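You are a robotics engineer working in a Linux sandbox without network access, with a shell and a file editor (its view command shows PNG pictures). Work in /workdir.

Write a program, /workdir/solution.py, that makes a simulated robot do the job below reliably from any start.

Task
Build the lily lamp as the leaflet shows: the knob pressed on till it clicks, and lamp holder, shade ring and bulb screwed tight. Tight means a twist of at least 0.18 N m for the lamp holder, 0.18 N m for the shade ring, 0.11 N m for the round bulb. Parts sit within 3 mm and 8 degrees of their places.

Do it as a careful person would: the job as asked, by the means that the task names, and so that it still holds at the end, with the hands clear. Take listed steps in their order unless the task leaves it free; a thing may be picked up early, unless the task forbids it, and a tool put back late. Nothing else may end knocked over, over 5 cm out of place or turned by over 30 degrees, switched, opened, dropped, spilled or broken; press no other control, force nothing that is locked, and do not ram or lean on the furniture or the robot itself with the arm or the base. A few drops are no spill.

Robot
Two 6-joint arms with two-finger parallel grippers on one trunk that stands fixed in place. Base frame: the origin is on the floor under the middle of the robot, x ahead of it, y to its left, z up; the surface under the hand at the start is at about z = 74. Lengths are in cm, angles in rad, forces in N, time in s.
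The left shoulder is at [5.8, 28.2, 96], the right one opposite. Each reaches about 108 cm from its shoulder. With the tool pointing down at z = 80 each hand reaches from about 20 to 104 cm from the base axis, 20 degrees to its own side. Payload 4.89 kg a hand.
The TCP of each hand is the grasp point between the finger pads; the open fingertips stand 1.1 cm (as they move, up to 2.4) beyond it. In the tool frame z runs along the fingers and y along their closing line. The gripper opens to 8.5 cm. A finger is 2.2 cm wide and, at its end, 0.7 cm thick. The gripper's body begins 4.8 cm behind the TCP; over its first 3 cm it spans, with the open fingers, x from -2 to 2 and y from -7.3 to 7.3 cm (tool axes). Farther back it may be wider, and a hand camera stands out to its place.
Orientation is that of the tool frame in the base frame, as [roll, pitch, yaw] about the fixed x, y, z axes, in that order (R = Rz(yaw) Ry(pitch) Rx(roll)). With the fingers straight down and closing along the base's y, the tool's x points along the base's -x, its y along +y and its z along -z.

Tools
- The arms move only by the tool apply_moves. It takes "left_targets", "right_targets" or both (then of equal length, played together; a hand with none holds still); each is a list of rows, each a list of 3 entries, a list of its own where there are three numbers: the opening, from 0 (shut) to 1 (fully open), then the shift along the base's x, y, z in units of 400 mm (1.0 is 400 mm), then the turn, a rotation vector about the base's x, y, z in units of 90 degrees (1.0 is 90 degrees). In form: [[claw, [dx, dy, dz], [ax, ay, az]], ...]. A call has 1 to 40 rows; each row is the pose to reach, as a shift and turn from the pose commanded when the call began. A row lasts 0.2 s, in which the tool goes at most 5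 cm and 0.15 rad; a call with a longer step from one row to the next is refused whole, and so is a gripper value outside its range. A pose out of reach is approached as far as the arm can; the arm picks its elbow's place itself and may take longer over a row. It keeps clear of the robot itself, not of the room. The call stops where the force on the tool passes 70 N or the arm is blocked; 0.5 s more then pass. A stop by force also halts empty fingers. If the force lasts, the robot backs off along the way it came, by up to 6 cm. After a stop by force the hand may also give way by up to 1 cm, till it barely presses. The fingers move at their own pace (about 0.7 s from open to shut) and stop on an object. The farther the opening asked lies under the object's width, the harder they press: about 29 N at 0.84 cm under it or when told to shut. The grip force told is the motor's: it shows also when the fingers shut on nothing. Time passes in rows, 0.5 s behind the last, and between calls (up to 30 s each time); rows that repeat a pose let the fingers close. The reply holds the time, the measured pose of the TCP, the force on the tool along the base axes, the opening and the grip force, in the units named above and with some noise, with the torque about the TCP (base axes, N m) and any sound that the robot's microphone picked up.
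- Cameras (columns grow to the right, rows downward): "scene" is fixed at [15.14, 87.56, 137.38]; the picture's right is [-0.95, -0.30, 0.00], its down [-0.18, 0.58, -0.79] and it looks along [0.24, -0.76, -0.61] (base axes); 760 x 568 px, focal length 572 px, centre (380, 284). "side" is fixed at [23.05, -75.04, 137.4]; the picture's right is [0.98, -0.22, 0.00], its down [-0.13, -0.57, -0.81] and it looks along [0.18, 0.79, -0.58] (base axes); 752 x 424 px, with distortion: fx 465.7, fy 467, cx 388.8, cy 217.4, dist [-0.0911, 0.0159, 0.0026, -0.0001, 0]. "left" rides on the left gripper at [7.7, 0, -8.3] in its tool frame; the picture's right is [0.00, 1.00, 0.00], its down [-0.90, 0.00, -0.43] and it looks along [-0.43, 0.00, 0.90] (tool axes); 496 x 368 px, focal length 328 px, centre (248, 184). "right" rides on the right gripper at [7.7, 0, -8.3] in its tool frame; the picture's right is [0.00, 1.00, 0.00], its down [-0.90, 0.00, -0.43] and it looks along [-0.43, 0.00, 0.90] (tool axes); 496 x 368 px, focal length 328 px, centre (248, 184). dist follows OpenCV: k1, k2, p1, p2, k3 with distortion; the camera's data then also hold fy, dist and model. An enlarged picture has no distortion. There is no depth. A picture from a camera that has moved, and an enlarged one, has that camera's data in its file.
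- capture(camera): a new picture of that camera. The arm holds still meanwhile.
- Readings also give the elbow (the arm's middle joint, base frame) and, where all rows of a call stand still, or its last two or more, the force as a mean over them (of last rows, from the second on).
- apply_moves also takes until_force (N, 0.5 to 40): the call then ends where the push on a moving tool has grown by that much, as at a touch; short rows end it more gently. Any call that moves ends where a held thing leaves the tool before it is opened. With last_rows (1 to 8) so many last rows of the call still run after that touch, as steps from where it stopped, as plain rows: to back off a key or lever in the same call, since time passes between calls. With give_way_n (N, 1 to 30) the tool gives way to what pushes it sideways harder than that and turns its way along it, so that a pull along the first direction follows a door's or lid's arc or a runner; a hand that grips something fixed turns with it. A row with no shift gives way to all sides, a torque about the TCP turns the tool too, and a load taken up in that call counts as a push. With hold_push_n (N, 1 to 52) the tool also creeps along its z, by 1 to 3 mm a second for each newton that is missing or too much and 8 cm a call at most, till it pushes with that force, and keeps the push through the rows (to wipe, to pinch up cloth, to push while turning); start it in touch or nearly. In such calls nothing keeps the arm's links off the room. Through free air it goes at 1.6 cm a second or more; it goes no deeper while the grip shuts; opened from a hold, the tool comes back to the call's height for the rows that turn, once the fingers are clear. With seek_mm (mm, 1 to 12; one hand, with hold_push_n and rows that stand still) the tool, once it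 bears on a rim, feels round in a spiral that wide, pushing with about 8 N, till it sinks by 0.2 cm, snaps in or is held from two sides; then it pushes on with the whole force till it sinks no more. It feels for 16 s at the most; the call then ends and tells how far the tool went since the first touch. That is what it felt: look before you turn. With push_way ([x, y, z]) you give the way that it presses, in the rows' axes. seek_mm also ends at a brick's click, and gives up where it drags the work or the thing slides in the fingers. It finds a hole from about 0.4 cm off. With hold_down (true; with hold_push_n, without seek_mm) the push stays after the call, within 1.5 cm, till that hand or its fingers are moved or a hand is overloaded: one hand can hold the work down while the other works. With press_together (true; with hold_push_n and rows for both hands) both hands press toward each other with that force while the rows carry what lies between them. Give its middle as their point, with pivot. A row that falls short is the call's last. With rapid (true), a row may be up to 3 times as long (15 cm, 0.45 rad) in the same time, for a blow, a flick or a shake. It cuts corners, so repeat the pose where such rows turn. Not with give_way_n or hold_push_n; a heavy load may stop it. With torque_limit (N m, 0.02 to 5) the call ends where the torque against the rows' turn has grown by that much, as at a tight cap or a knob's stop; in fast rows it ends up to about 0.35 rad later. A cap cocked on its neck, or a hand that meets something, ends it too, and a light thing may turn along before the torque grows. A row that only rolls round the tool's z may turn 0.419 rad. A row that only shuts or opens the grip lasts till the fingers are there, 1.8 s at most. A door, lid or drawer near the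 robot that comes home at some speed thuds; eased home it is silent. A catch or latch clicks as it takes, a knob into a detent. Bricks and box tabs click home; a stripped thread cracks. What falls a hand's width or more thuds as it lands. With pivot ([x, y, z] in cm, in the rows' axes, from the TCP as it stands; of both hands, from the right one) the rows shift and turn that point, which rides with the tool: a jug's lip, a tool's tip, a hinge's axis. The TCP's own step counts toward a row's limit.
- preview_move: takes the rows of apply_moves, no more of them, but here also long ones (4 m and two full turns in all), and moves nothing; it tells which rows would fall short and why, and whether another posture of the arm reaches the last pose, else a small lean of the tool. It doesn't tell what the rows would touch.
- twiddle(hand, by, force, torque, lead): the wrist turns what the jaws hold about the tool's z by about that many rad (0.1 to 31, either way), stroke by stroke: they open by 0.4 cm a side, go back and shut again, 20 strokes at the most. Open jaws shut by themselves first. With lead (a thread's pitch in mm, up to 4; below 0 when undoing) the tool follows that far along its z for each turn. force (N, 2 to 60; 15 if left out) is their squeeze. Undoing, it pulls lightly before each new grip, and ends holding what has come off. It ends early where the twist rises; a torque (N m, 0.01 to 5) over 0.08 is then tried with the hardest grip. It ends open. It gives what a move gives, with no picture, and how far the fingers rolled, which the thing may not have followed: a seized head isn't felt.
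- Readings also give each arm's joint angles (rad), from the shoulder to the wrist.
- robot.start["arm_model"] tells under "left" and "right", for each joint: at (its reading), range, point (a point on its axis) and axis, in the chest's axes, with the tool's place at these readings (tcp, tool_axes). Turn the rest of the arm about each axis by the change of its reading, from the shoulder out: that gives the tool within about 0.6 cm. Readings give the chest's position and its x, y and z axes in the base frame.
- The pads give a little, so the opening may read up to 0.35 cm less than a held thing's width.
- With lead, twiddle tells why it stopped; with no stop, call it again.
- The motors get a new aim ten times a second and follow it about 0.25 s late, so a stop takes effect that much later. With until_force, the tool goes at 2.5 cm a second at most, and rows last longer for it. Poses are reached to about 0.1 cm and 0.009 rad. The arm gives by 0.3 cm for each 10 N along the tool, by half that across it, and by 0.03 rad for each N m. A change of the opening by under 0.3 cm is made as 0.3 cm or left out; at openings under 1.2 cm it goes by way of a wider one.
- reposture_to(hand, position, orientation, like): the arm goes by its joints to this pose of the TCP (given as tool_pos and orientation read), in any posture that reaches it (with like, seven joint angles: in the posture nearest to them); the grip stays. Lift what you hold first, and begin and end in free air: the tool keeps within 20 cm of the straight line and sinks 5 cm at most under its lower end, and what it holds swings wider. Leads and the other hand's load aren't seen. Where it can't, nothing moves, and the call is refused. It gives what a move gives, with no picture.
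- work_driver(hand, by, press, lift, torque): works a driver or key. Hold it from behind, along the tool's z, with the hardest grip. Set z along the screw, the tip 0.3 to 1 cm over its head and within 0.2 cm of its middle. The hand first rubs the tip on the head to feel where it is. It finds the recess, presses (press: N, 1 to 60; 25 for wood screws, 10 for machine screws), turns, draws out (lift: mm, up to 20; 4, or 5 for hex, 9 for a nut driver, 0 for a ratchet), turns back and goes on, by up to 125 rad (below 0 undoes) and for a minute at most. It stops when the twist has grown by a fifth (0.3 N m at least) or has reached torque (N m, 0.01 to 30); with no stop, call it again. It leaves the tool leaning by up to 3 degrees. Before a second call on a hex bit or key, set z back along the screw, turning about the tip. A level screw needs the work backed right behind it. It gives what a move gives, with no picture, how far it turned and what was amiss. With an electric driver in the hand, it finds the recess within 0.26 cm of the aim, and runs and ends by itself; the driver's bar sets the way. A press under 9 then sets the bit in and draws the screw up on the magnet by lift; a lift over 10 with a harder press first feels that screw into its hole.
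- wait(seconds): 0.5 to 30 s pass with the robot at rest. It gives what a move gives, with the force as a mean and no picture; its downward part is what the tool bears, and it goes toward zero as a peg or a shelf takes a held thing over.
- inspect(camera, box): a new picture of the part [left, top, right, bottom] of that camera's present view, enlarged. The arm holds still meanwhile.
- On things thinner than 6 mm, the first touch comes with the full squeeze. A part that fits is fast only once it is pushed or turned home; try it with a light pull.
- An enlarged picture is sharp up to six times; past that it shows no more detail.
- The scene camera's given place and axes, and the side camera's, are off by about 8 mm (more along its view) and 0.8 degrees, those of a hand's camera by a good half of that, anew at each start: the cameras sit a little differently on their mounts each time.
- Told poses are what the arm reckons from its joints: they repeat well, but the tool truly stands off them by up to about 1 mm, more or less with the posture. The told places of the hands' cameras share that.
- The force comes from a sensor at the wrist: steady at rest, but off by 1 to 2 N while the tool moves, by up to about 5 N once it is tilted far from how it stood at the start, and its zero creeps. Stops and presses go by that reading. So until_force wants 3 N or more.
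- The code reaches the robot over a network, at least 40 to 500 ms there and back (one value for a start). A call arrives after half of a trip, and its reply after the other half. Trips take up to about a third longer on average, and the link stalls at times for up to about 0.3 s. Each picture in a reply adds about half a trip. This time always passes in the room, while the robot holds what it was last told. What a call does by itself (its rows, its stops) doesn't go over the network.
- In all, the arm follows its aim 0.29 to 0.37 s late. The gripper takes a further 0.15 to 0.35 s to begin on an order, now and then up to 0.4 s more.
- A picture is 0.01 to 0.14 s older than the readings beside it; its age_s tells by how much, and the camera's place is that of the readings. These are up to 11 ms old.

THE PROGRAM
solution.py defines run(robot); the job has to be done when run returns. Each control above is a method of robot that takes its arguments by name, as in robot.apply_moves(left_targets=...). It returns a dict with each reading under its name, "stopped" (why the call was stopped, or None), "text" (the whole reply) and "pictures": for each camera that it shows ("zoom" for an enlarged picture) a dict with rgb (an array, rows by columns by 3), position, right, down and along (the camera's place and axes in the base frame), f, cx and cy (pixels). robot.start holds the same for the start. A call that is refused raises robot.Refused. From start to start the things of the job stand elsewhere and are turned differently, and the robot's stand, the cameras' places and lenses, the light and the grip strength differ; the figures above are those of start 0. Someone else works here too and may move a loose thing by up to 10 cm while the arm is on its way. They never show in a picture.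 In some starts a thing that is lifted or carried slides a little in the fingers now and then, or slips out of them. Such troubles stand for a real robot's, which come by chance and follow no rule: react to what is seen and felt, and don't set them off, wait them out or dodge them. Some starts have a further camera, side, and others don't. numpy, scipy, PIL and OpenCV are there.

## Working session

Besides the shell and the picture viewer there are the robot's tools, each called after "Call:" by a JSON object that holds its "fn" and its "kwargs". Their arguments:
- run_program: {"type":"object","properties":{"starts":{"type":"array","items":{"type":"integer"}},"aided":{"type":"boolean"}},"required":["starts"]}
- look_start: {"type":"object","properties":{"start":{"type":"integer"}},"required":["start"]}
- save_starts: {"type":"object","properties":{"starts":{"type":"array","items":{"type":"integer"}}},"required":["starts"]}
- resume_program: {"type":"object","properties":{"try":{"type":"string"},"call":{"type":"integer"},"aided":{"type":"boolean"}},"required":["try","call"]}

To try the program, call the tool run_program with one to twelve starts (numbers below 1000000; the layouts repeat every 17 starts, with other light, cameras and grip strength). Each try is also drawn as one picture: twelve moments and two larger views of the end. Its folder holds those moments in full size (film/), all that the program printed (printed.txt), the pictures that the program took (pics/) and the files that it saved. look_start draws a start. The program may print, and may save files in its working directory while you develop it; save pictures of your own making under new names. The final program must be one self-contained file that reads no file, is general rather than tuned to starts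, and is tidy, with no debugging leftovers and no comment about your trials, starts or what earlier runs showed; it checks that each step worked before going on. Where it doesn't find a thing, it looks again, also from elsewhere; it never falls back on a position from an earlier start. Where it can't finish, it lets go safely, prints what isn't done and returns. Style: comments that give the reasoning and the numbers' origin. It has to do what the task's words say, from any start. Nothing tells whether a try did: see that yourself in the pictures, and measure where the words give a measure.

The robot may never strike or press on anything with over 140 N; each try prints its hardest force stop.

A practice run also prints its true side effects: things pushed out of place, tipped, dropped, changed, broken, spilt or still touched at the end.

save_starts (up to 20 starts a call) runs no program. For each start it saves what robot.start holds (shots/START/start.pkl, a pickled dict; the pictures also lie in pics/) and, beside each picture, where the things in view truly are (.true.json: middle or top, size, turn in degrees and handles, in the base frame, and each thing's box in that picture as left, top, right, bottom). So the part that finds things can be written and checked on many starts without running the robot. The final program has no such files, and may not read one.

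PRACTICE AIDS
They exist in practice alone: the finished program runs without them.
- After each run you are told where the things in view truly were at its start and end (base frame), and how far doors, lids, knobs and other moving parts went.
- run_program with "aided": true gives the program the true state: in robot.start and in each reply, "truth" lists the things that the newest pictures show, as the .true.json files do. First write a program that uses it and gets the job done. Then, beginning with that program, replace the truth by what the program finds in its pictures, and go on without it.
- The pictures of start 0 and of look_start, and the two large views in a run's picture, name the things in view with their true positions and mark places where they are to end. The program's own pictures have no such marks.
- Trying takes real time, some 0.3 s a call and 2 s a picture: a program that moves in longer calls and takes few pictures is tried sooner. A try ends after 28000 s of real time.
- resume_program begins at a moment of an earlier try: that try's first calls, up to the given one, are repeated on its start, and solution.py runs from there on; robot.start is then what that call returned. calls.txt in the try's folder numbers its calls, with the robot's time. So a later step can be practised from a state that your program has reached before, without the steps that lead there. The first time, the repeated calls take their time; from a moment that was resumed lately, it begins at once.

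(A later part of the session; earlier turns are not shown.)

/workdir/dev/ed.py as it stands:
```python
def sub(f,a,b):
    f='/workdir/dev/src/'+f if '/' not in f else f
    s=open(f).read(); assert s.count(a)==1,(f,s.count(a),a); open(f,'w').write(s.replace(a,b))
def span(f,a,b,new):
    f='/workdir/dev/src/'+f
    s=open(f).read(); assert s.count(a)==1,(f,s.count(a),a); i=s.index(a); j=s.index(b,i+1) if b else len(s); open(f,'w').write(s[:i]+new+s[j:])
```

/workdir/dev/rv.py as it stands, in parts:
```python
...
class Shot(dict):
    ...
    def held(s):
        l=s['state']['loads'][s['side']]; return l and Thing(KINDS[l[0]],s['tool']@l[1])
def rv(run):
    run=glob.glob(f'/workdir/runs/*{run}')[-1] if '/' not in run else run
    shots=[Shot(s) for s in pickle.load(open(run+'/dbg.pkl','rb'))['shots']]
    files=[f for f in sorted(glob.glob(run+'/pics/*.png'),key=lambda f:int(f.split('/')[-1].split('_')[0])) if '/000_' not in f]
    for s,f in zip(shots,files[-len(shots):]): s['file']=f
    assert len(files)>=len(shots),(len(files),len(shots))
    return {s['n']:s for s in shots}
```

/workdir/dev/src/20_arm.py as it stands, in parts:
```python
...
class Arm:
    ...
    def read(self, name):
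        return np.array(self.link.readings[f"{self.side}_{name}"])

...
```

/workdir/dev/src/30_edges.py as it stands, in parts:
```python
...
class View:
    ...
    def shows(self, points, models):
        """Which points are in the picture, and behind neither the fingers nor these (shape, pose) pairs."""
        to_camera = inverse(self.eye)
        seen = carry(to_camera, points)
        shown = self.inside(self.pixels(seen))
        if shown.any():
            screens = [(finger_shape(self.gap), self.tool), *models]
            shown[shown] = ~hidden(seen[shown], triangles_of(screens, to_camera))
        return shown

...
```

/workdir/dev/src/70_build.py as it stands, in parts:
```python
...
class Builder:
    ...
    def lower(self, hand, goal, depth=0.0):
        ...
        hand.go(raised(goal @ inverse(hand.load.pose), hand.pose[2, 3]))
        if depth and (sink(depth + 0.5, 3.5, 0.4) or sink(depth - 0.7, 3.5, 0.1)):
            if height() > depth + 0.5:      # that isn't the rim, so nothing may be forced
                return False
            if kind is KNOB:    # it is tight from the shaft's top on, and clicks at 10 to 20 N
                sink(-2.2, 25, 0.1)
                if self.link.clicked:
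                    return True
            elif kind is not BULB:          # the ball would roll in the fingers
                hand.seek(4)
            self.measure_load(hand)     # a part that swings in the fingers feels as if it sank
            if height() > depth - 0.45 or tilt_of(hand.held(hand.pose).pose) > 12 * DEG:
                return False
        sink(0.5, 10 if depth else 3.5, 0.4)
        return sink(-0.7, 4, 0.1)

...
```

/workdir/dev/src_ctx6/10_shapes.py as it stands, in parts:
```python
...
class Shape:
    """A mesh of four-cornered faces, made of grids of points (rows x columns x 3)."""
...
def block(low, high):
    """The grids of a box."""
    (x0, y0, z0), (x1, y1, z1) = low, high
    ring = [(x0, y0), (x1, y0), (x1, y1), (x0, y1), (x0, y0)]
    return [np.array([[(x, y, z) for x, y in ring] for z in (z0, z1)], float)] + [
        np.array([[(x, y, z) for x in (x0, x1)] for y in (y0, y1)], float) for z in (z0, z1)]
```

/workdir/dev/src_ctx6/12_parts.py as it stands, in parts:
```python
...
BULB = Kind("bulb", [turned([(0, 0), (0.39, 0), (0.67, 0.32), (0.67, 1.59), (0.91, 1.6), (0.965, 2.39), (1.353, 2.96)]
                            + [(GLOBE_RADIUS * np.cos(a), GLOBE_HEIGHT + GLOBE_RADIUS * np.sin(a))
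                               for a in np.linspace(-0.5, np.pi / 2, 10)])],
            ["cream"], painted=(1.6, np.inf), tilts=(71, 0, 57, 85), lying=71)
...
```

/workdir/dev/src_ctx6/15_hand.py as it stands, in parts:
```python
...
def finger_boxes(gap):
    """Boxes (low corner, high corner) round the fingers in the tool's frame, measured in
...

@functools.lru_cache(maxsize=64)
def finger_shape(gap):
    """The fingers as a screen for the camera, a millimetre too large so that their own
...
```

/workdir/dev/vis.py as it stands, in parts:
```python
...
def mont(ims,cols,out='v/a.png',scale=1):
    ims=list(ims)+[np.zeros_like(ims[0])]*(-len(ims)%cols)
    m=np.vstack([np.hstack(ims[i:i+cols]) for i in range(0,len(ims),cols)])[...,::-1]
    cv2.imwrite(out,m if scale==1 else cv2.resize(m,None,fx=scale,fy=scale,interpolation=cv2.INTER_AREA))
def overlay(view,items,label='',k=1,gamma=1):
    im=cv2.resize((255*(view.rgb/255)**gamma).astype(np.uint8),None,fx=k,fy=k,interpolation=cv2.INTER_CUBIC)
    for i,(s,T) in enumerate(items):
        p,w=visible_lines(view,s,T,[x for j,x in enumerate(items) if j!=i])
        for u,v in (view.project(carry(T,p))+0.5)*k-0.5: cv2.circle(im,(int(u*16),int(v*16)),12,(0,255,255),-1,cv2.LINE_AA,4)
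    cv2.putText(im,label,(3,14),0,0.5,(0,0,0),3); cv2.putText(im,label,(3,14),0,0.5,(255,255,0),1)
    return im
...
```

Call:
{"fn": "run_program", "kwargs": {"starts": [35,36,38,47,48,50], "aided": true}}

```text
start 35: the program ran to its end; ended at 1780 s after 727 calls; force stops 0; side effects: none; picture: runs/026_start35/film.png
truly, at the start (base frame, cm): lamp foot middle [74.0, 5.0, 82.4], turned -90.0 degrees; stem sleeve middle [63.8, 31.9, 76.3], turned 55.0 degrees; stem leaf middle [58.1, 49.7, 74.8], turned 6.0 degrees; stem sleeve middle [50.6, 33.7, 75.1], turned 87.0 degrees; stem leaf middle [57.2, 25.4, 76.2], turned 167.0 degrees; stem sleeve middle [54.5, 14.5, 76.3], turned 77.0 degrees; green star calyx middle [81.5, 18.0, 75.5], turned -90.0 degrees; large petal whorl middle [76.0, 36.5, 76.8], turned -90.0 degrees; medium petal whorl middle [77.1, -12.2, 77.1], turned 87.0 degrees; small petal whorl middle [60.1, -33.2, 77.3], turned -77.0 degrees; lamp holder middle [62.6, 9.8, 77.3], turned -178.0 degrees; shade ring middle [59.9, 16.9, 75.5], turned 167.0 degrees; round bulb middle [63.5, -24.6, 76.5], turned 10.0 degrees; dimmer knob middle [56.3, 6.1, 75.7], turned 14.0 degrees; lamp work board middle [71.0, 5.0, 75.2], turned -90.0 degrees
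truly, at the end (base frame, cm): lamp foot middle [74.0, 5.0, 82.4], turned -91.0 degrees; stem sleeve middle [74.0, 5.0, 82.5], turned 23.0 degrees; stem leaf middle [75.4, 1.2, 85.2], turned -70.0 degrees; stem sleeve middle [74.0, 5.0, 86.5], turned 26.0 degrees; stem leaf middle [72.7, 8.8, 81.2], turned 110.0 degrees; stem sleeve middle [74.0, 5.0, 78.5], turned 75.0 degrees; green star calyx middle [74.0, 4.5, 88.5], turned -90.0 degrees; large petal whorl middle [74.0, 5.0, 91.5], turned -90.0 degrees; medium petal whorl middle [73.9, 5.0, 93.1], turned 59.0 degrees; small petal whorl middle [74.0, 5.0, 94.5], turned -32.0 degrees; lamp holder middle [74.0, 5.0, 91.5], turned -57.0 degrees; shade ring middle [74.0, 5.0, 93.9], turned -154.0 degrees; round bulb middle [74.0, 5.0, 95.7], turned 117.0 degrees; dimmer knob middle [71.4, 1.7, 77.9], turned 12.0 degrees
Step 10: the medium whorl doesn't sit right.
Step 13: the bulb doesn't go into its stand.
The lamp is built.

start 36: the program ran to its end; ended at 2097 s after 783 calls; force stops 0; side effects: none; picture: runs/026_start36/film.png
truly, at the start (base frame, cm): lamp foot middle [44.0, 5.0, 82.4], turned -90.0 degrees; stem sleeve middle [23.7, 3.6, 76.3], turned -156.0 degrees; stem leaf middle [24.7, 48.2, 76.2], turned 89.0 degrees; stem sleeve middle [32.5, 25.4, 76.3], turned 71.0 degrees; stem leaf middle [31.2, 33.9, 76.2], turned -77.0 degrees; stem sleeve middle [20.8, 25.5, 75.1], turned -89.0 degrees; green star calyx middle [51.5, 18.0, 75.5], turned -90.0 degrees; large petal whorl middle [46.0, 36.5, 76.8], turned -90.0 degrees; medium petal whorl middle [46.2, -12.4, 77.1], turned -90.0 degrees; small petal whorl middle [36.1, -34.9, 77.3], turned -112.0 degrees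; lamp holder middle [32.8, 13.1, 77.3], turned -106.0 degrees; shade ring middle [33.4, 3.2, 75.5], turned 125.0 degrees; round bulb middle [33.8, -7.5, 76.5], turned -24.0 degrees; dimmer knob middle [33.7, -16.0, 75.7], turned -25.0 degrees; red plug middle [62.6, -45.9, 74.7], turned -90.0 degrees; lily lamp leaflet middle [71.1, 1.0, 87.3], turned -92.0 degrees
truly, at the end (base frame, cm): lamp foot middle [44.0, 5.1, 82.4], turned -89.0 degrees; stem leaf middle [45.4, 1.3, 85.2], turned -69.0 degrees; stem sleeve middle [44.0, 5.0, 78.5], turned 38.0 degrees; stem leaf middle [42.5, 8.8, 81.2], turned 111.0 degrees; green star calyx middle [44.0, 4.6, 88.5], turned -91.0 degrees; large petal whorl middle [43.9, 5.1, 91.5], turned -150.0 degrees; medium petal whorl middle [43.9, 5.1, 93.1], turned -61.0 degrees; small petal whorl middle [43.9, 5.1, 94.5], turned -92.0 degrees; lamp holder middle [44.0, 5.1, 91.5], turned 6.0 degrees; shade ring middle [44.0, 5.1, 93.9], turned -43.0 degrees; round bulb middle [44.0, 5.1, 95.7], turned 148.0 degrees; dimmer knob middle [41.4, 1.6, 77.9], turned -75.0 degrees; white lead middle [51.7, -64.5, 74.3]; red lead middle [51.7, -49.5, 74.3]; white plug middle [62.6, -60.9, 74.7], turned -90.0 degrees; red plug middle [62.6, -53.1, 74.7], turned -90.0 degrees
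Step 1: the right arm didn't get through: stopped in row 10 (right hand): the held thing left the tool; the commanded pose is now the measured one.
Step 13: the bulb doesn't go into its stand.
The lamp is built.

start 38: the program ran to its end; ended at 1714 s after 650 calls; force stops 0; side effects: none; picture: runs/026_start38/film.png
truly, at the start (base frame, cm): lamp foot middle [53.4, 10.6, 82.4], turned -89.0 degrees; stem sleeve middle [46.7, 21.1, 76.3], turned 15.0 degrees; stem leaf middle [39.6, 49.8, 76.2], turned 127.0 degrees; stem sleeve middle [41.4, 40.8, 76.3], turned -165.0 degrees; stem leaf middle [39.4, 30.6, 76.2], turned -14.0 degrees; stem sleeve middle [30.9, 19.9, 75.1], turned 103.0 degrees; green star calyx middle [60.7, 23.7, 75.5], turned -89.0 degrees; large petal whorl middle [55.0, 42.1, 76.8], turned -89.0 degrees; medium petal whorl middle [56.0, -11.2, 77.1], turned 39.0 degrees; small petal whorl middle [42.2, -31.4, 77.3], turned 177.0 degrees; lamp holder middle [34.0, 13.2, 77.3], turned -53.0 degrees; shade ring middle [36.0, -20.6, 75.5], turned 167.0 degrees; round bulb middle [35.5, -5.3, 76.5], turned -81.0 degrees; dimmer knob middle [41.3, 23.3, 75.7], turned 125.0 degrees; red plug middle [72.6, -40.9, 74.7], turned -90.0 degrees; red lead middle [61.7, -44.5, 74.3]
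truly, at the end (base frame, cm): lamp foot middle [53.5, 10.7, 82.4], turned -90.0 degrees; stem sleeve middle [53.4, 10.7, 78.5], turned -3.0 degrees; stem leaf middle [54.9, 6.9, 85.2], turned -69.0 degrees; stem sleeve middle [53.5, 10.6, 82.5], turned 175.0 degrees; stem leaf middle [52.0, 14.4, 81.2], turned 112.0 degrees; stem sleeve middle [53.5, 10.7, 86.5], turned 24.0 degrees; green star calyx middle [53.5, 10.2, 88.5], turned -90.0 degrees; large petal whorl middle [53.4, 10.7, 91.6], turned -151.0 degrees; medium petal whorl middle [53.5, 10.7, 93.1], turned 58.0 degrees; small petal whorl middle [53.6, 10.7, 94.5], turned -153.0 degrees; lamp holder middle [53.5, 10.7, 91.5], turned 5.0 degrees; shade ring middle [53.5, 10.7, 93.9], turned -84.0 degrees; round bulb middle [53.5, 10.7, 95.7], turned 159.0 degrees; dimmer knob middle [50.9, 7.2, 77.9], turned 113.0 degrees; white lead middle [61.7, -59.5, 74.3]; red lead middle [61.7, -44.5, 74.3]
Step 13: the bulb doesn't go into its stand.
The lamp is built.

start 47: the program ran to its end; ended at 1850 s after 640 calls; force stops 0; side effects: none; picture: runs/026_start47/film.png
truly, at the start (base frame, cm): lamp foot middle [44.0, 5.0, 82.4], turned -90.0 degrees; stem sleeve middle [25.4, 9.9, 76.3], turned 24.0 degrees; stem leaf middle [29.0, 43.9, 76.2], turned 126.0 degrees; stem sleeve middle [42.4, 22.4, 76.3], turned -153.0 degrees; stem leaf middle [25.3, 25.2, 75.8], turned -3.0 degrees; stem sleeve middle [30.2, 34.6, 76.3], turned -101.0 degrees; green star calyx middle [51.5, 18.0, 75.5], turned -90.0 degrees; large petal whorl middle [46.0, 36.5, 76.8], turned -90.0 degrees; medium petal whorl middle [48.0, -13.5, 77.1], turned -90.0 degrees; small petal whorl middle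 [44.5, -32.7, 77.3], turned -2.0 degrees; lamp holder middle [31.3, -10.2, 77.3], turned 93.0 degrees; shade ring middle [24.2, -26.7, 75.5], turned 27.0 degrees; round bulb middle [26.9, -3.8, 76.5], turned -17.0 degrees; dimmer knob middle [37.6, -6.0, 75.7], turned 176.0 degrees; lily lamp leaflet middle [69.8, 3.2, 87.3], turned -89.0 degrees; lamp work board middle [41.0, 5.0, 75.2], turned -90.0 degrees
truly, at the end (base frame, cm): lamp foot middle [44.0, 5.0, 82.4], turned -91.0 degrees; stem sleeve middle [44.0, 4.9, 78.5], turned 20.0 degrees; stem leaf middle [42.6, 8.8, 81.2], turned 110.0 degrees; stem sleeve middle [44.0, 4.9, 82.5], turned -158.0 degrees; stem leaf middle [45.4, 1.2, 85.2], turned -70.0 degrees; stem sleeve middle [44.0, 5.0, 86.5], turned -150.0 degrees; green star calyx middle [44.0, 4.5, 88.5], turned -91.0 degrees; large petal whorl middle [44.1, 5.0, 91.6], turned -150.0 degrees; medium petal whorl middle [44.0, 5.0, 93.1], turned -61.0 degrees; small petal whorl middle [44.1, 5.0, 94.5], turned 29.0 degrees; lamp holder middle [44.0, 5.0, 91.5], turned -141.0 degrees; shade ring middle [44.0, 5.0, 93.9], turned -32.0 degrees; round bulb middle [44.0, 5.0, 95.7], turned -122.0 degrees; dimmer knob middle [41.4, 1.6, 77.9], turned 176.0 degrees; white lead middle [51.7, -64.5, 74.3]; red lead middle [51.7, -49.5, 74.3]
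The lamp is built.

start 48: the program ran to its end; ended at 1896 s after 740 calls; force stops 0; side effects: none; picture: runs/026_start48/film.png
truly, at the start (base frame, cm): lamp foot middle [49.0, 10.0, 82.4], turned -90.0 degrees; stem sleeve middle [26.0, 7.0, 75.1], turned 96.0 degrees; stem leaf middle [32.5, 46.5, 76.2], turned -90.0 degrees; stem sleeve middle [28.7, -4.2, 76.3], turned 7.0 degrees; stem leaf middle [31.8, 33.1, 76.2], turned 136.0 degrees; stem sleeve middle [38.5, 46.6, 76.3], turned -106.0 degrees; green star calyx middle [56.5, 23.0, 75.5], turned -90.0 degrees; large petal whorl middle [51.0, 41.5, 76.8], turned -90.0 degrees; medium petal whorl middle [53.0, -8.5, 77.1], turned -90.0 degrees; small petal whorl middle [35.7, -26.0, 77.3], turned -171.0 degrees; lamp holder middle [28.8, 18.2, 77.3], turned 104.0 degrees; shade ring middle [27.5, -12.6, 75.2], turned 159.0 degrees; round bulb middle [51.8, -27.0, 76.5], turned -147.0 degrees; dimmer knob middle [37.4, 5.9, 75.7], turned 89.0 degrees; red plug middle [67.6, -40.9, 74.7], turned -90.0 degrees; red plug middle [67.6, -48.1, 74.7], turned -90.0 degrees
truly, at the end (base frame, cm): lamp foot middle [49.0, 10.0, 82.4], turned -90.0 degrees; stem sleeve middle [49.0, 10.1, 86.5], turned 164.0 degrees; stem leaf middle [50.4, 6.2, 85.2], turned -70.0 degrees; stem sleeve middle [49.0, 10.1, 78.5], turned 6.0 degrees; stem leaf middle [47.5, 13.8, 81.2], turned 111.0 degrees; stem sleeve middle [49.0, 10.0, 82.5], turned -139.0 degrees; green star calyx middle [49.0, 9.5, 88.5], turned -91.0 degrees; large petal whorl middle [49.0, 10.0, 91.5], turned -150.0 degrees; medium petal whorl middle [48.9, 10.0, 93.1], turned -61.0 degrees; small petal whorl middle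 [49.0, 10.0, 94.5], turned -151.0 degrees; lamp holder middle [49.0, 10.0, 91.5], turned 132.0 degrees; shade ring middle [49.0, 10.0, 93.9], turned 111.0 degrees; round bulb middle [49.0, 10.0, 95.7], turned 104.0 degrees; dimmer knob middle [46.4, 6.7, 77.9], turned 88.0 degrees; white lead middle [56.7, -59.5, 74.3]; red lead middle [56.7, -44.5, 74.3]
Step 13: the bulb doesn't go into its stand.
Step 13: the bulb doesn't go into its stand.
The lamp is built.

start 50: the program ran to its end; ended at 1684 s after 641 calls; force stops 0; side effects: none; picture: runs/026_start50/film.png
truly, at the start (base frame, cm): lamp foot middle [48.8, 4.9, 82.4], turned -90.0 degrees; stem sleeve middle [46.9, 23.3, 76.3], turned 63.0 degrees; stem leaf middle [30.5, 37.5, 76.2], turned -70.0 degrees; stem sleeve middle [40.4, 16.2, 76.3], turned 17.0 degrees; stem leaf middle [29.2, 26.1, 76.2], turned -166.0 degrees; stem sleeve middle [39.4, -4.7, 76.3], turned 29.0 degrees; green star calyx middle [56.2, 17.9, 75.5], turned -90.0 degrees; large petal whorl middle [50.6, 36.4, 76.8], turned -90.0 degrees; medium petal whorl middle [52.8, -13.6, 77.1], turned -90.0 degrees; small petal whorl middle [50.0, -34.2, 77.3], turned -81.0 degrees; lamp holder middle [33.8, -3.3, 77.3], turned 169.0 degrees; shade ring middle [31.5, -28.8, 75.5], turned 43.0 degrees; round bulb middle [27.5, 10.4, 76.1], turned -158.0 degrees; dimmer knob middle [36.7, 3.8, 75.7], turned 144.0 degrees; lily lamp leaflet middle [75.6, -0.2, 87.3], turned -93.0 degrees; lamp work board middle [45.8, 4.9, 75.2], turned -90.0 degrees
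truly, at the end (base frame, cm): lamp foot middle [48.8, 4.8, 82.4], turned -91.0 degrees; stem sleeve middle [48.8, 4.8, 86.5], turned 47.0 degrees; stem leaf middle [50.2, 1.1, 85.2], turned -70.0 degrees; stem sleeve middle [48.8, 4.8, 78.5], turned 1.0 degrees; stem leaf middle [47.4, 8.6, 81.2], turned 111.0 degrees; stem sleeve middle [48.8, 4.8, 82.5], turned 26.0 degrees; green star calyx middle [48.7, 4.3, 88.5], turned -90.0 degrees; large petal whorl middle [48.8, 4.8, 91.5], turned -151.0 degrees; medium petal whorl middle [48.7, 4.8, 93.1], turned -62.0 degrees; small petal whorl middle [48.7, 4.7, 94.5], turned -33.0 degrees; lamp holder middle [48.8, 4.8, 91.5], turned 74.0 degrees; shade ring middle [48.8, 4.8, 93.9], turned 99.0 degrees; round bulb middle [48.8, 4.8, 95.7], turned 140.0 degrees; dimmer knob middle [46.1, 1.5, 77.9], turned 142.0 degrees; white lead middle [56.7, -64.5, 74.3]; red lead middle [56.7, -49.5, 74.3]
Step 13: the bulb doesn't go into its stand.
The lamp is built.
```

```bash
cd /workdir && python dev/summ.py 026; for s in 35 38 48 50; do echo == $s; grep -B14 "doesn't go into" runs/026_start$s/log.txt | grep -v "fit " | cut -c1-190; done; grep -B12 "medium whorl doesn" runs/026_start35/log.txt | cut -c1-200; grep -B8 -A3 "left the tool" runs/026_start36/log.txt | cut -c1-250 | head -20
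```

```text
# 026_start35 layout 1  727 1780.1 EN seeks 2 aside 3 press 1 ramps ['0.36/20', '0.27/8', '0.17/6']
     415  983.6 PRINT Step 10: the medium whorl doesn't sit right.
     600 1450.3 PRINT Step 13: the bulb doesn't go into its stand.
    foot -91.0 calyx 1 whorls 1 0 -1 z [77.9, 91.5, 93.9, 95.7]
# 026_start36 layout 2  783 2097.0 EN seeks 0 aside 4 press 0 ramps ['0.37/26', '0.28/9', '0.17/5']
     121  340.9   stopped stopped in row 10 (right hand): the held thing left the tool; the commanded pose is now the measured one
     121  340.9   FOLLOW the right arm didn't get through: stopped in row 10 (right hand): the held thing left the tool; the commanded pose is now the measured one [ 35.41 -1
     121  340.9 PRINT Step 1: the right arm didn't get through: stopped in row 10 (right hand): the held thing left the tool; the commanded pose is now the measured one.
     657 1755.4 PRINT Step 13: the bulb doesn't go into its stand.
    foot -89.0 calyx -2 whorls -1 -2 -3 z [77.9, 91.5, 93.9, 95.7]
# 026_start38 layout 4  650 1713.9 EN seeks 1 aside 2 press 1 ramps ['0.31/22', '0.26/11', '0.17/5']
     521 1357.2 PRINT Step 13: the bulb doesn't go into its stand.
    foot -90.0 calyx 0 whorls -1 -2 -3 z [77.9, 91.5, 93.9, 95.7]
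# 026_start47 layout 13  640 1849.7 EN seeks 0 aside 3 press 1 ramps ['0.39/22', '0.27/6', '0.17/7']
    foot -91.0 calyx 0 whorls 1 0 0 z [77.9, 91.5, 93.9, 95.7]
# 026_start48 layout 14  740 1895.5 EN seeks 0 aside 4 press 1 ramps ['0.34/24', '0.28/7', '0.16/7']
     552 1404.0 PRINT Step 13: the bulb doesn't go into its stand.
     609 1561.1 PRINT Step 13: the bulb doesn't go into its stand.
    foot -90.0 calyx -1 whorls 0 -1 -1 z [77.9, 91.5, 93.9, 95.7]
# 026_start50 layout 16  641 1683.8 EN seeks 1 aside 1 press 1 ramps ['0.38/19', '0.27/11', '0.18/7']
     539 1415.6 PRINT Step 13: the bulb doesn't go into its stand.
    foot -91.0 calyx 1 whorls 0 -1 -2 z [77.9, 91.5, 93.9, 95.7]
== 35
 593 1434.4   load moved [ 0.02 -0.    0.02] [ 0.19 -9.12 -0.67] old err [ 0.09  0.55 -0.1 ] tilt 0/25 new err [ 0.04  0.38 -0.1 ] tilt 9/25
 595 1438.2     feel False [-2.48  3.5   0.4 ] bottom [-15.48 -24.94   1.93] F [ 1.2 -0.1  0.5] 
 596 1440.7     feel True [-1.13  3.5   0.1 ] bottom [-15.49 -24.95   1.48] F [ 1.3 -0.1  1.3] 
 600 1450.3   load moved [ 0. -0.  0.] [ 0.94  0.13 -0.7 ] old err [0.07 0.33 0.03] tilt 0/16 new err [0.05 0.34 0.03] tilt 1/16
 600 1450.3 PRINT Step 13: the bulb doesn't go into its stand.
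== 38
 516 1343.0     feel False [-2.56  3.5   0.4 ] bottom [-15.28 -25.13   2.  ] F [-0.2 -0.7 -1.4] 
 517 1346.1     feel True [-1.2  3.5  0.1] bottom [-15.32 -25.21   1.14] F [ 0.2 -1.6 -1.5] 
 521 1357.2   load moved [ 0.   -0.01  0.  ] [-0.32  1.08 -0.05] old err [-0.09 -0.05  0.11] tilt 0/1 new err [-0.11 -0.07  0.1 ] tilt 1/1
 521 1357.2 PRINT Step 13: the bulb doesn't go into its stand.
== 48
 545 1386.7   load moved [-0.    0.01 -0.  ] [-0.84  1.2  -2.7 ] old err [0.01 0.01 0.02] tilt 0/1 new err [ 0.02 -0.01  0.02] tilt 1/1
 547 1390.6     feel False [-2.5  3.5  0.4] bottom [-15.45 -24.97   2.02] F [1.2 0.2 1.6] 
 548 1393.5     feel True [-1.22  3.5   0.1 ] bottom [-15.46 -24.98   1.15] F [ 0.7 -0.3  1.6] 
 552 1404.0   load moved [-0.  0. -0.] [0.13 0.9  0.36] old err [ 0.01 -0.08  0.08] tilt 0/1 new err [ 0.01 -0.1   0.09] tilt 1/1
 552 1404.0 PRINT Step 13: the bulb doesn't go into its stand.
--
 602 1544.2   load moved [ 0.01 -0.01  0.01] [-1.59  1.48 -3.3 ] old err [-0.01  0.    0.04] tilt 0/1 new err [ 0.01 -0.04  0.03] tilt 2/1
 604 1548.0     feel False [-2.58  3.5   0.4 ] bottom [-15.43 -24.93   1.96] F [0.4 0.  1.5] 
 605 1550.7     feel True [-1.16  3.5   0.1 ] bottom [-15.42 -24.98   1.19] F [0.2 0.1 1.6] 
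 609 1561.1   load moved [-0.  0. -0.] [-0.73  0.99 -0.93] old err [-0.02 -0.07  0.03] tilt 0/1 new err [-0.02 -0.09  0.04] tilt 1/1
 609 1561.1 PRINT Step 13: the bulb doesn't go into its stand.
== 50
 534 1400.9     feel False [-2.55  3.5   0.4 ] bottom [-15.24 -25.08   2.05] F [1.2 0.1 1.2] 
 535 1404.4     feel True [-1.25  3.5   0.1 ] bottom [-15.3  -25.03   1.04] F [2.2 0.9 0.6] 
 539 1415.6   load moved [-0.  0. -0.] [0.29 0.04 0.25] old err [ 0.04  0.04 -0.01] tilt 0/1 new err [ 0.04  0.03 -0.01] tilt 0/1
 539 1415.6 PRINT Step 13: the bulb doesn't go into its stand.
 403  961.8     fit measure_load worth 0.58 shift [ 0.   -0.03  0.09] turn [ 0.   -0.08 -6.92]
 403  961.8     fit measure_load worth 0.22 shift [-0.04 -0.08  0.22] turn [-1.88  0.9  -1.34]
 403  961.8   load moved [-0.04 -0.02 -0.03] [ 0.04 -0.05  0.04] old err [-0.05  0.01 -0.05] tilt 0/0 yawerr 0.0 new err [-0.02  0.03 -0.01] tilt 0/0 yawerr -0.0
 404  961.8     fit_lamp n 48 worth 0.72
 404  961.8   aim moved [0. 0.] 0.00 err [-0.02 -0.02  0.  ] tilt 0/0 yawerr -0.1
 406  966.5     feel False [-2.6  3.5  0.4] bottom [ 0.08 -0.01 19.62] F [0.6 0.  0.5] 
 407  969.7     feel False [-1.2  3.5  0.1] bottom [ 0.03 -0.02 18.4 ] F [0.8 0.2 1. ] 
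 408  971.6     feel False [-1.9 10.   0.4] bottom [ 0.05 -0.01 16.48] F [1.1 0.2 0.4] 
 409  973.5     feel True [-1.18  4.    0.1 ] bottom [ 0.05 -0.01 16.09] F [0.9 0.1 1.3] 
 415  983.6     fit find_threaded worth 0.75 shift [ 0.01 -0.02  0.02] turn [ 0.1  -0.09 -5.34]
 415  983.6     colour 0.84
 415  983.6   threaded err [-0.01  0.06  0.02] tilt 0/0 yawerr 0.6
 415  983.6 PRINT Step 10: the medium whorl doesn't sit right.
  98  275.6 examine knob [ 33.68 -16.03  75.69] -> [ 33.69 -15.98  75.69] tilt 0 err [-0.01  0.02 -0.01] tilt 0/0
 102  286.4 examine small whorl [ 36.15 -34.87  77.17] -> [ 36.1  -34.91  77.17] tilt 0 err [ 0.   -0.01 -0.  ] tilt 0/0 yawerr -0.4
 102  286.4 stock 13 + 0
 102  286.4 == mount 0 knob
 115  322.1 calib right [0.04 0.08 0.03] [ 0.31 -0.41  0.21] err [0.02 0.01 0.  ] tilt 0/0 yawerr 0.2
 115  322.1   take knob right [ 33.69 -15.98  75.69] lean 10 10 cost 0.76
 118  329.1     fit take worth 0.78 shift [ 0.04  0.   -0.  ] turn [ 0. -0. -0.]
 118  329.1     colour 1.00
 121  340.9   stopped stopped in row 10 (right hand): the held thing left the tool; the commanded pose is now the measured one
 121  340.9   FOLLOW the right arm didn't get through: stopped in row 10 (right hand): the held thing left the tool; the commanded pose is now the measured one [ 35.41 -16.43  88.64] [ 35.19 -16.39  87.74] : [[1.0, 0.0, 0.0001], [0.0, 1.0, 0.0], [-0.
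 121  340.9 PRINT Step 1: the right arm didn't get through: stopped in row 10 (right hand): the held thing left the tool; the commanded pose is now the measured one.
 123  343.8 == take_stock
 142  392.8     fit_lamp n 433 worth 0.63
 142  392.8   sight left moved [-0.02 -0.02] 0.00 err [-0.   -0.01  0.  ] tilt 0/0 yawerr 0.2
```

```bash
cd /workdir && export OMP_NUM_THREADS=1 && cat > /tmp/e.py <<'E'
exec(open('/workdir/dev/ed.py').read())
sub('70_build.py','''            elif kind is not BULB:          # the ball would roll in the fingers
''','''            else:
''')
span('15_hand.py','@functools.lru_cache(maxsize=64)\ndef finger_shape','','''def body_boxes(gap):
    wide = 5.9 + 0.165 * gap
    return [((-2, -wide, -10.1), (2, wide, -4.8)),          # body
            ((-3.75, -3.75, -17), (3.75, 3.75, -10.1)),     # its round end
            ((-4.5, -4.5, -29), (4.5, 4.5, -17)),           # wrist
            ((-5.7, -1.5, -12), (-3.5, 1.5, -8.3)),         # connector
            ((3.5, -1.3, -12.5), (7, 1.3, -9)),             # camera's stalk
            ((6.6, -1.3, -11.3), (10, 1.3, -7.9))]          # camera


@functools.lru_cache(maxsize=64)
def hand_shape(gap, whole=False):
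    """The fingers, or the whole hand, as a screen for a camera; a millimetre too large,
    so that their own edges aren't taken for those of a part."""
    return Shape([grid for low, high in finger_boxes(gap) + body_boxes(gap) * whole
                  for grid in block(np.subtract(low, 0.1), np.add(high, 0.1))])


@functools.lru_cache(maxsize=64)
def hand_boxes(gap):
    """The middles and half sizes of boxes round the whole hand; the first four are the fingertips."""
    fingers = finger_boxes(gap)
    boxes = np.array(fingers[:2] + fingers[4:6] + fingers[2:4] + fingers[6:] + body_boxes(gap), np.float32)
    return boxes.mean(1), (boxes[:, 1] - boxes[:, 0]) / 2
''')
s=open('/workdir/dev/src/30_edges.py').read().replace('finger_shape','hand_shape'); open('/workdir/dev/src/30_edges.py','w').write(s)
E
python /tmp/e.py; cat > dev/t43.py <<'E'
exec(open('/workdir/dev/rv.py').read())
np.set_printoptions(precision=2,suppress=True)
def cases(run):
    S=rv(run); ns=list(S)
    for a,b in zip(ns,ns[1:]):
        if S[b]['tag']=='side_view': yield S[a],S[b]
if __name__=='__main__':
    ims=[]
    for a,b in list(cases('026_start35'))[::-1][:20]:
        ims.append(overlay(b.view,[a.held.model,(hand_shape(round(a['gap'],1),True),a['tool'])],'%d %s'%(b['n'],a.held.kind.name)))
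    mont(ims,4)
E
python dev/t43.py
```

```text
(no output)
```

View /workdir/v/a.png

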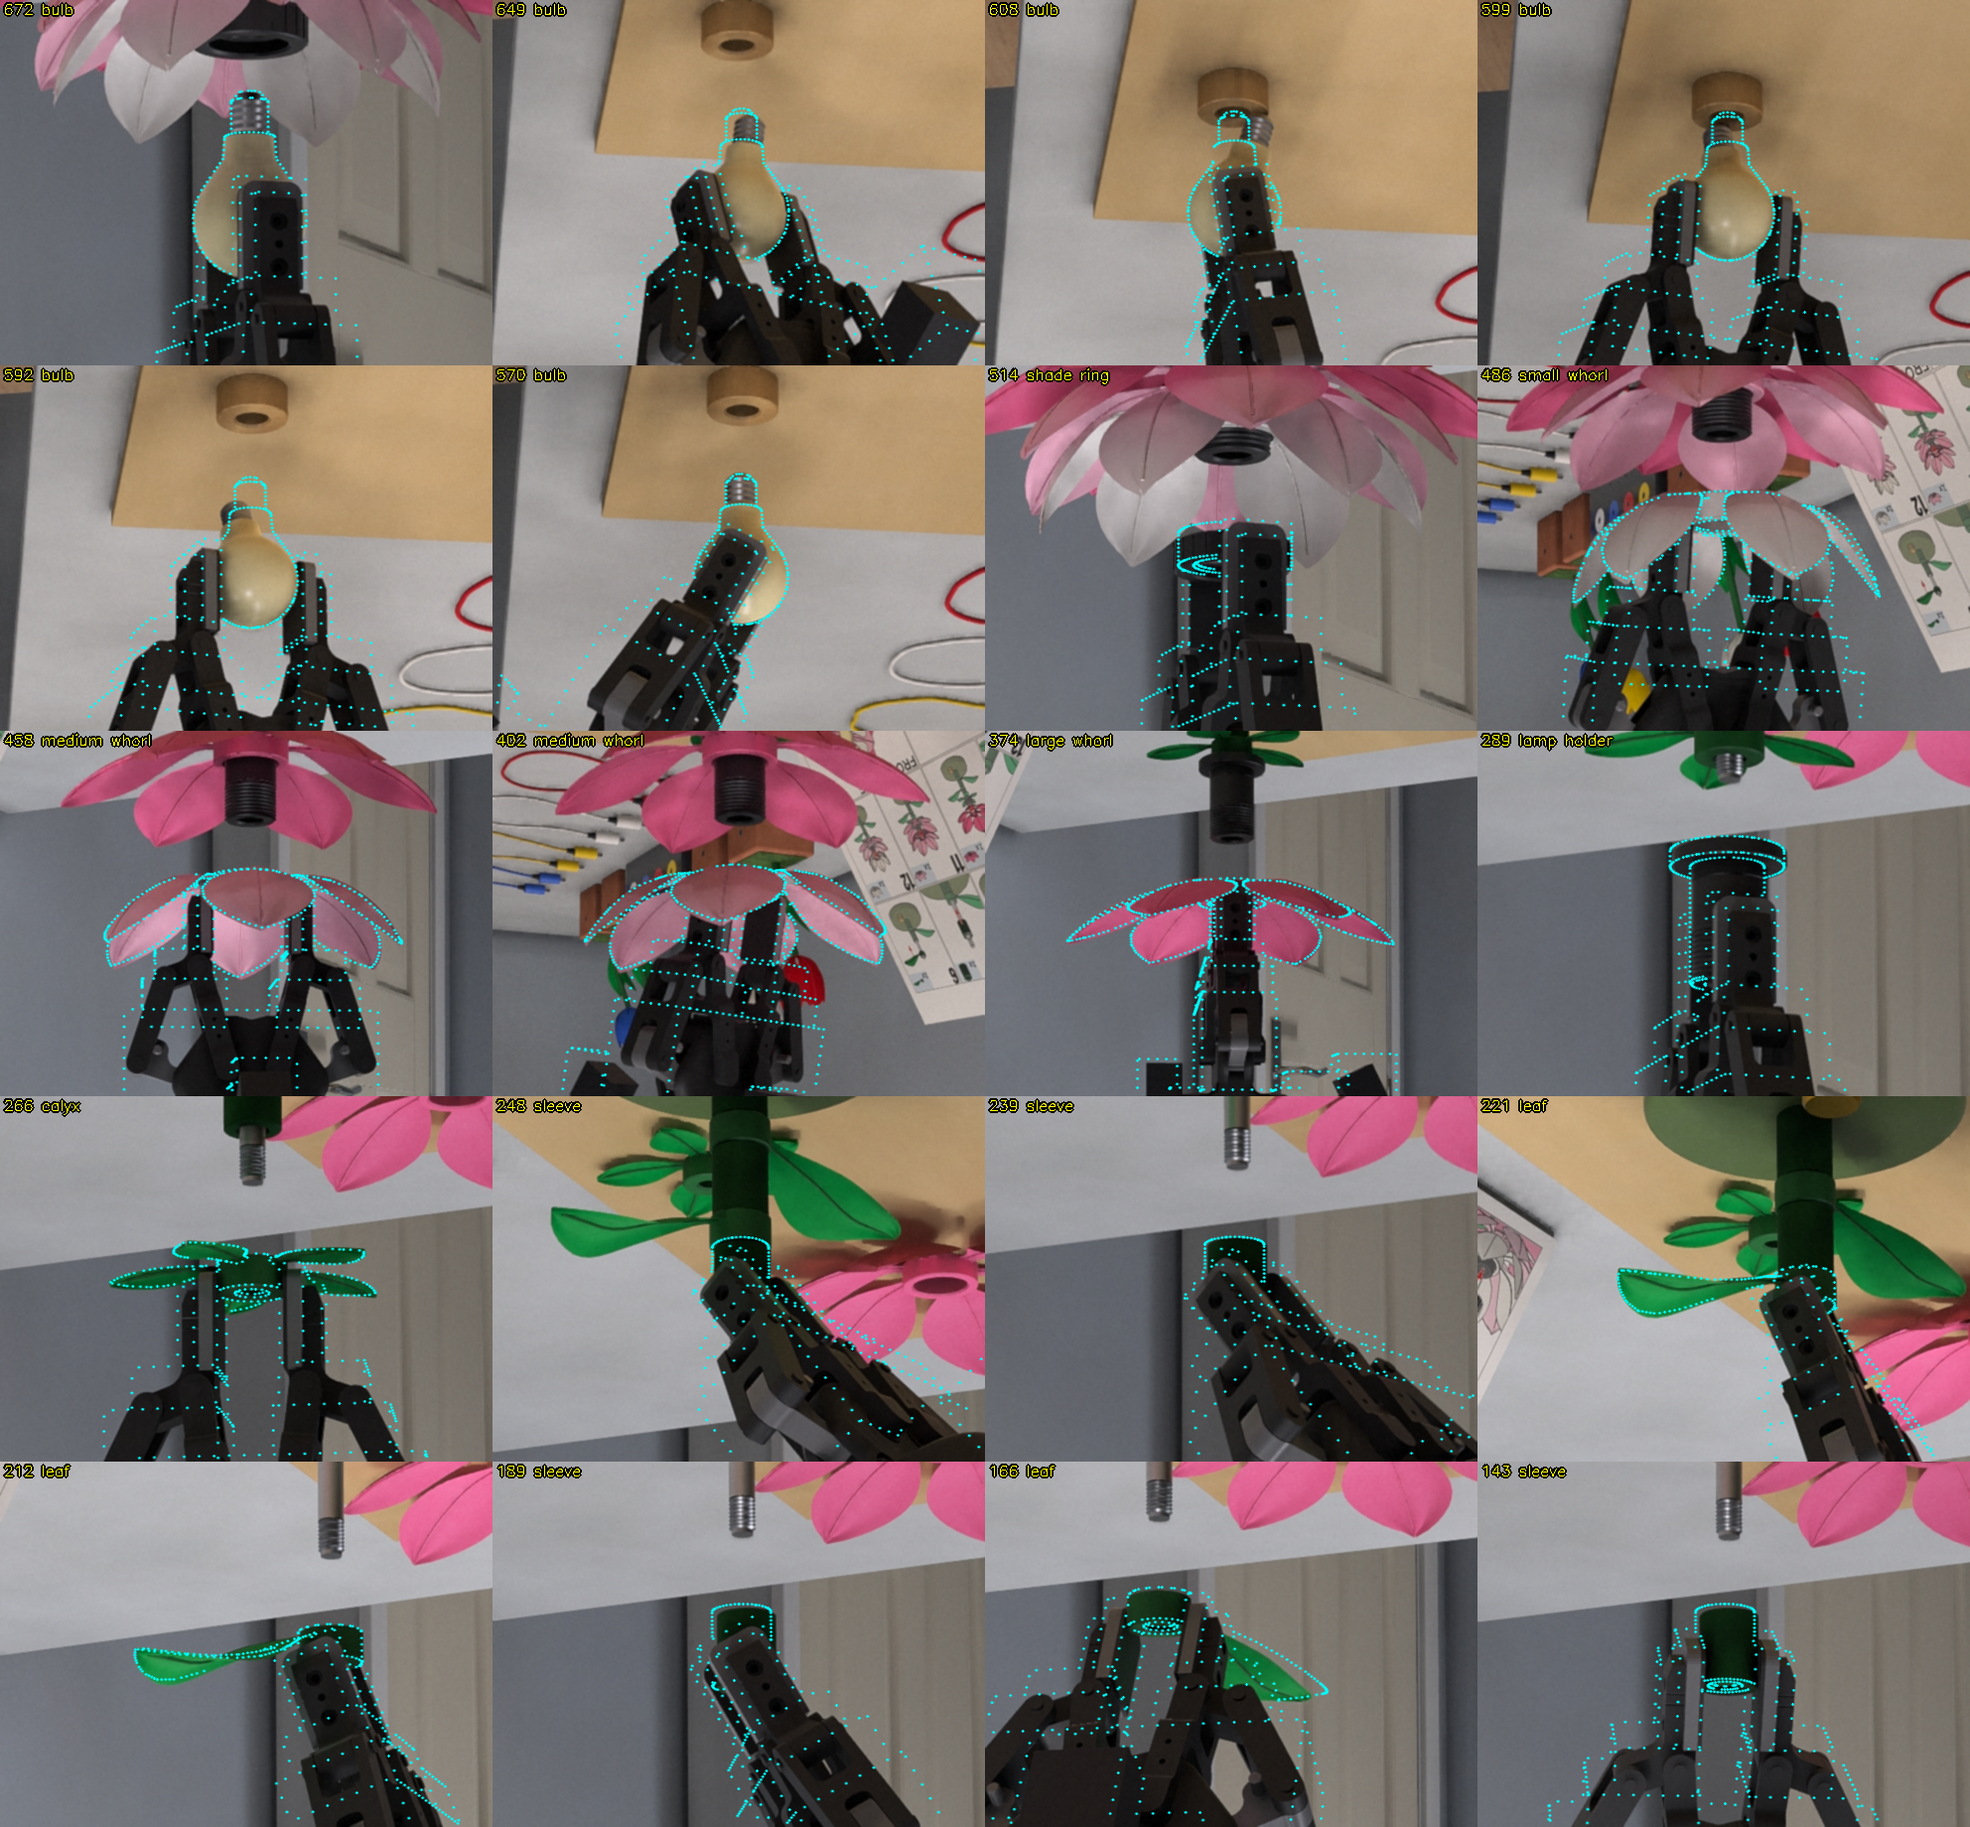

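```bash
cd /workdir && grep -n "mount 12" -A200 runs/026_start35/log.txt | grep -v "fit \|colour\|fit_lamp" | cut -c1-190 | head -60
```

```text
342: 559 1338.0 == mount 12 bulb
343- 559 1338.0   move_aside [ 58.44 -20.01  74.9 ] tilt 0.00
344- 559 1338.0   take bulb right [ 63.53 -24.6   76.53] lean 41 30 cost 1.63
347- 566 1362.7   took gap 3.93
359- 571 1377.3   load moved [ 0.01 -0.01  0.01] [1.55 1.   2.47] old err [ 0.   -0.07  0.04] tilt 0/0 new err [-0.02 -0.08  0.03] tilt 1/0
360- 573 1381.1     feel False [-2.49  3.5   0.4 ] bottom [-15.49 -25.01   1.96] F [ 2.3 -2.4  0.3] 
361- 574 1384.3     feel False [-1.16  3.5   0.1 ] bottom [-15.5  -24.99   0.87] F [ 2.3 -1.9  0.6] 
362- 575 1385.4     feel False [-0.37 10.    0.4 ] bottom [-15.49 -24.99   0.54] F [ 2.3 -1.7  0.6] 
363- 576 1387.8     feel True [-1.24  4.    0.1 ] bottom [-15.53 -24.98   0.01] F [ 2.2 -2.1  1.4] 
364- 582 1400.0 examine bulb [ 58.44 -20.01  78.23] -> [ 58.68 -19.52  78.39] tilt 25 err [0.18 0.48 0.19] tilt 25/0
365- 582 1400.0   move_aside [ 58.44 -20.01  74.9 ] tilt 0.00
366- 582 1400.0   take bulb right [ 58.68 -19.52  78.39] lean 25 0 cost 0.50
369- 588 1420.8   took gap 4.00
381- 593 1434.4   load moved [ 0.02 -0.    0.02] [ 0.19 -9.12 -0.67] old err [ 0.09  0.55 -0.1 ] tilt 0/25 new err [ 0.04  0.38 -0.1 ] tilt 9/25
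382- 595 1438.2     feel False [-2.48  3.5   0.4 ] bottom [-15.48 -24.94   1.93] F [ 1.2 -0.1  0.5] 
383- 596 1440.7     feel True [-1.13  3.5   0.1 ] bottom [-15.49 -24.95   1.48] F [ 1.3 -0.1  1.3] 
385- 600 1450.3   load moved [ 0. -0.  0.] [ 0.94  0.13 -0.7 ] old err [0.07 0.33 0.03] tilt 0/16 new err [0.05 0.34 0.03] tilt 1/16
386- 600 1450.3 PRINT Step 13: the bulb doesn't go into its stand.
387- 601 1451.4 == put_down
388- 604 1461.0     feel False [-2.51  3.5   0.4 ] bottom [-15.56 -25.03   1.95] F [0.  0.7 1.2] 
389- 605 1463.2     feel True [-1.15  3.5   0.1 ] bottom [-15.51 -25.04   1.49] F [0.  1.1 1.7] 
391- 609 1472.8   load moved [ 0.01 -0.    0.01] [ 0.26 -0.19 -1.6 ] old err [-0.33 -0.06  0.04] tilt 0/16 new err [-0.33 -0.06  0.03] tilt 0/16
392- 612 1483.2     feel False [-2.43  3.5   0.4 ] bottom [ -2.48 -28.74   0.69] F [ 2.6 -1.   0.7] 
393- 613 1485.3     feel True [-1.23  4.    0.1 ] bottom [ -2.47 -28.75   0.36] F [ 2.6 -1.3  1.3] 
394- 615 1488.4 == take_stock
396- 634 1537.9   sight left moved [0.01 0.09] 0.00 err [0.   0.07 0.  ] tilt 0/0 yawerr -0.1
399- 634 1537.9   threaded None
400- 639 1553.5 examine bulb [ 70.01 -27.35  76.53] -> [ 70.01 -27.38  76.53] tilt 71 err [0.01 0.02 0.03] tilt 71/71
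401- 639 1553.5 stock 1 + 12
402: 639 1553.5 == mount 12 bulb
403- 639 1553.5   move_aside [ 58.48 -20.03  74.9 ] tilt 0.00
404- 639 1553.5   take bulb right [ 70.01 -27.38  76.53] lean 51 20 cost 1.58
407- 645 1574.6   took gap 4.05
419- 650 1589.7   load moved [-0.08 -0.04 -0.06] [-8.15  0.96  1.38] old err [-0.19  0.05 -0.05] tilt 0/9 new err [-0.08 -0.04  0.05] tilt 8/9
420- 652 1593.5     feel False [-2.58  3.5   0.4 ] bottom [-15.5  -25.11   2.02] F [-1.1  1.2  1.1] 
421- 653 1596.9     feel False [-1.22  3.5   0.1 ] bottom [-15.48 -25.11   0.88] F [-1.3  1.9  1.5] 
422- 654 1598.0     feel False [-0.38 10.    0.4 ] bottom [-15.51 -25.1    0.42] F [-1.1  1.5  1.6] 
423- 655 1600.3     feel True [-1.12  4.    0.1 ] bottom [-15.49 -25.13  -0.02] F [-1.1  1.5  2.1] 
424- 661 1614.0 examine bulb [ 58.48 -20.03  78.23] -> [ 58.54 -20.05  78.23] tilt 0 err [ 0.04 -0.05  0.03] tilt 0/0
425- 661 1614.0   take bulb left [ 58.54 -20.05  78.23] lean 0 0 cost 0.57
428- 668 1640.0   took gap 4.00
440- 673 1655.8   load moved [0.03 0.01 0.03] [-0.25  0.75 -1.46] old err [-0.04 -0.03  0.07] tilt 0/0 new err [-0.01 -0.07  0.05] tilt 1/0
442- 674 1655.8   aim moved [-0.03 -0.05] 0.00 err [-0.03  0.02  0.  ] tilt 0/0 yawerr -0.1
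443- 676 1660.0     feel False [-2.46  3.5   0.4 ] bottom [ 0.    0.04 18.87] F [-0.2  0.1 -0.2] 
444- 677 1662.0     feel True [-1.22  4.    0.1 ] bottom [-0.01  0.01 18.36] F [ 0.  -0.6  0.1] 
445- 678 1674.2     turn False roll 2.75 z 24.25 24.01 F [0.2 0.6 2.3] M [ 0.01 -0.02  0.01] gap 4.00
446- 679 1676.4     feel True [0.8 9.  0.1] bottom [-0.02 -0.01 18.13] F [-0.5 -0.1 -2.3] 
447- 681 1679.3 == screw
448- 687 1703.0     turn False roll 2.75 z 23.55 23.31 F [-0.7  0.4  4.9] M [ 0.05 -0.03  0.01] gap 4.05
449- 694 1723.3     turn False roll 2.75 z 23.54 23.31 F [-0.6 -0.1  3.9] M [ 0.05 -0.06  0.03] gap 4.00
450- 700 1736.4     turn True roll -0.61 z 23.54 23.45 F [0.2 0.6 0. ] M [ 0.02 -0.1  -0.15] gap 4.05
451- 716 1754.3     ramp [0.1  0.12 0.12 0.17 0.16 0.19]
454- 722 1766.9   threaded err [-0.    0.07  0.05] tilt 0/0
455- 722 1766.9   confirm seen err [-0.    0.07  0.05] tilt 0/0 SEAT err [-0.03  0.02  0.03] tilt 0/0
456- 722 1766.9 == step_back
460- 727 1780.1 PRINT The lamp is built.
461- 727 1780.1 END []
```

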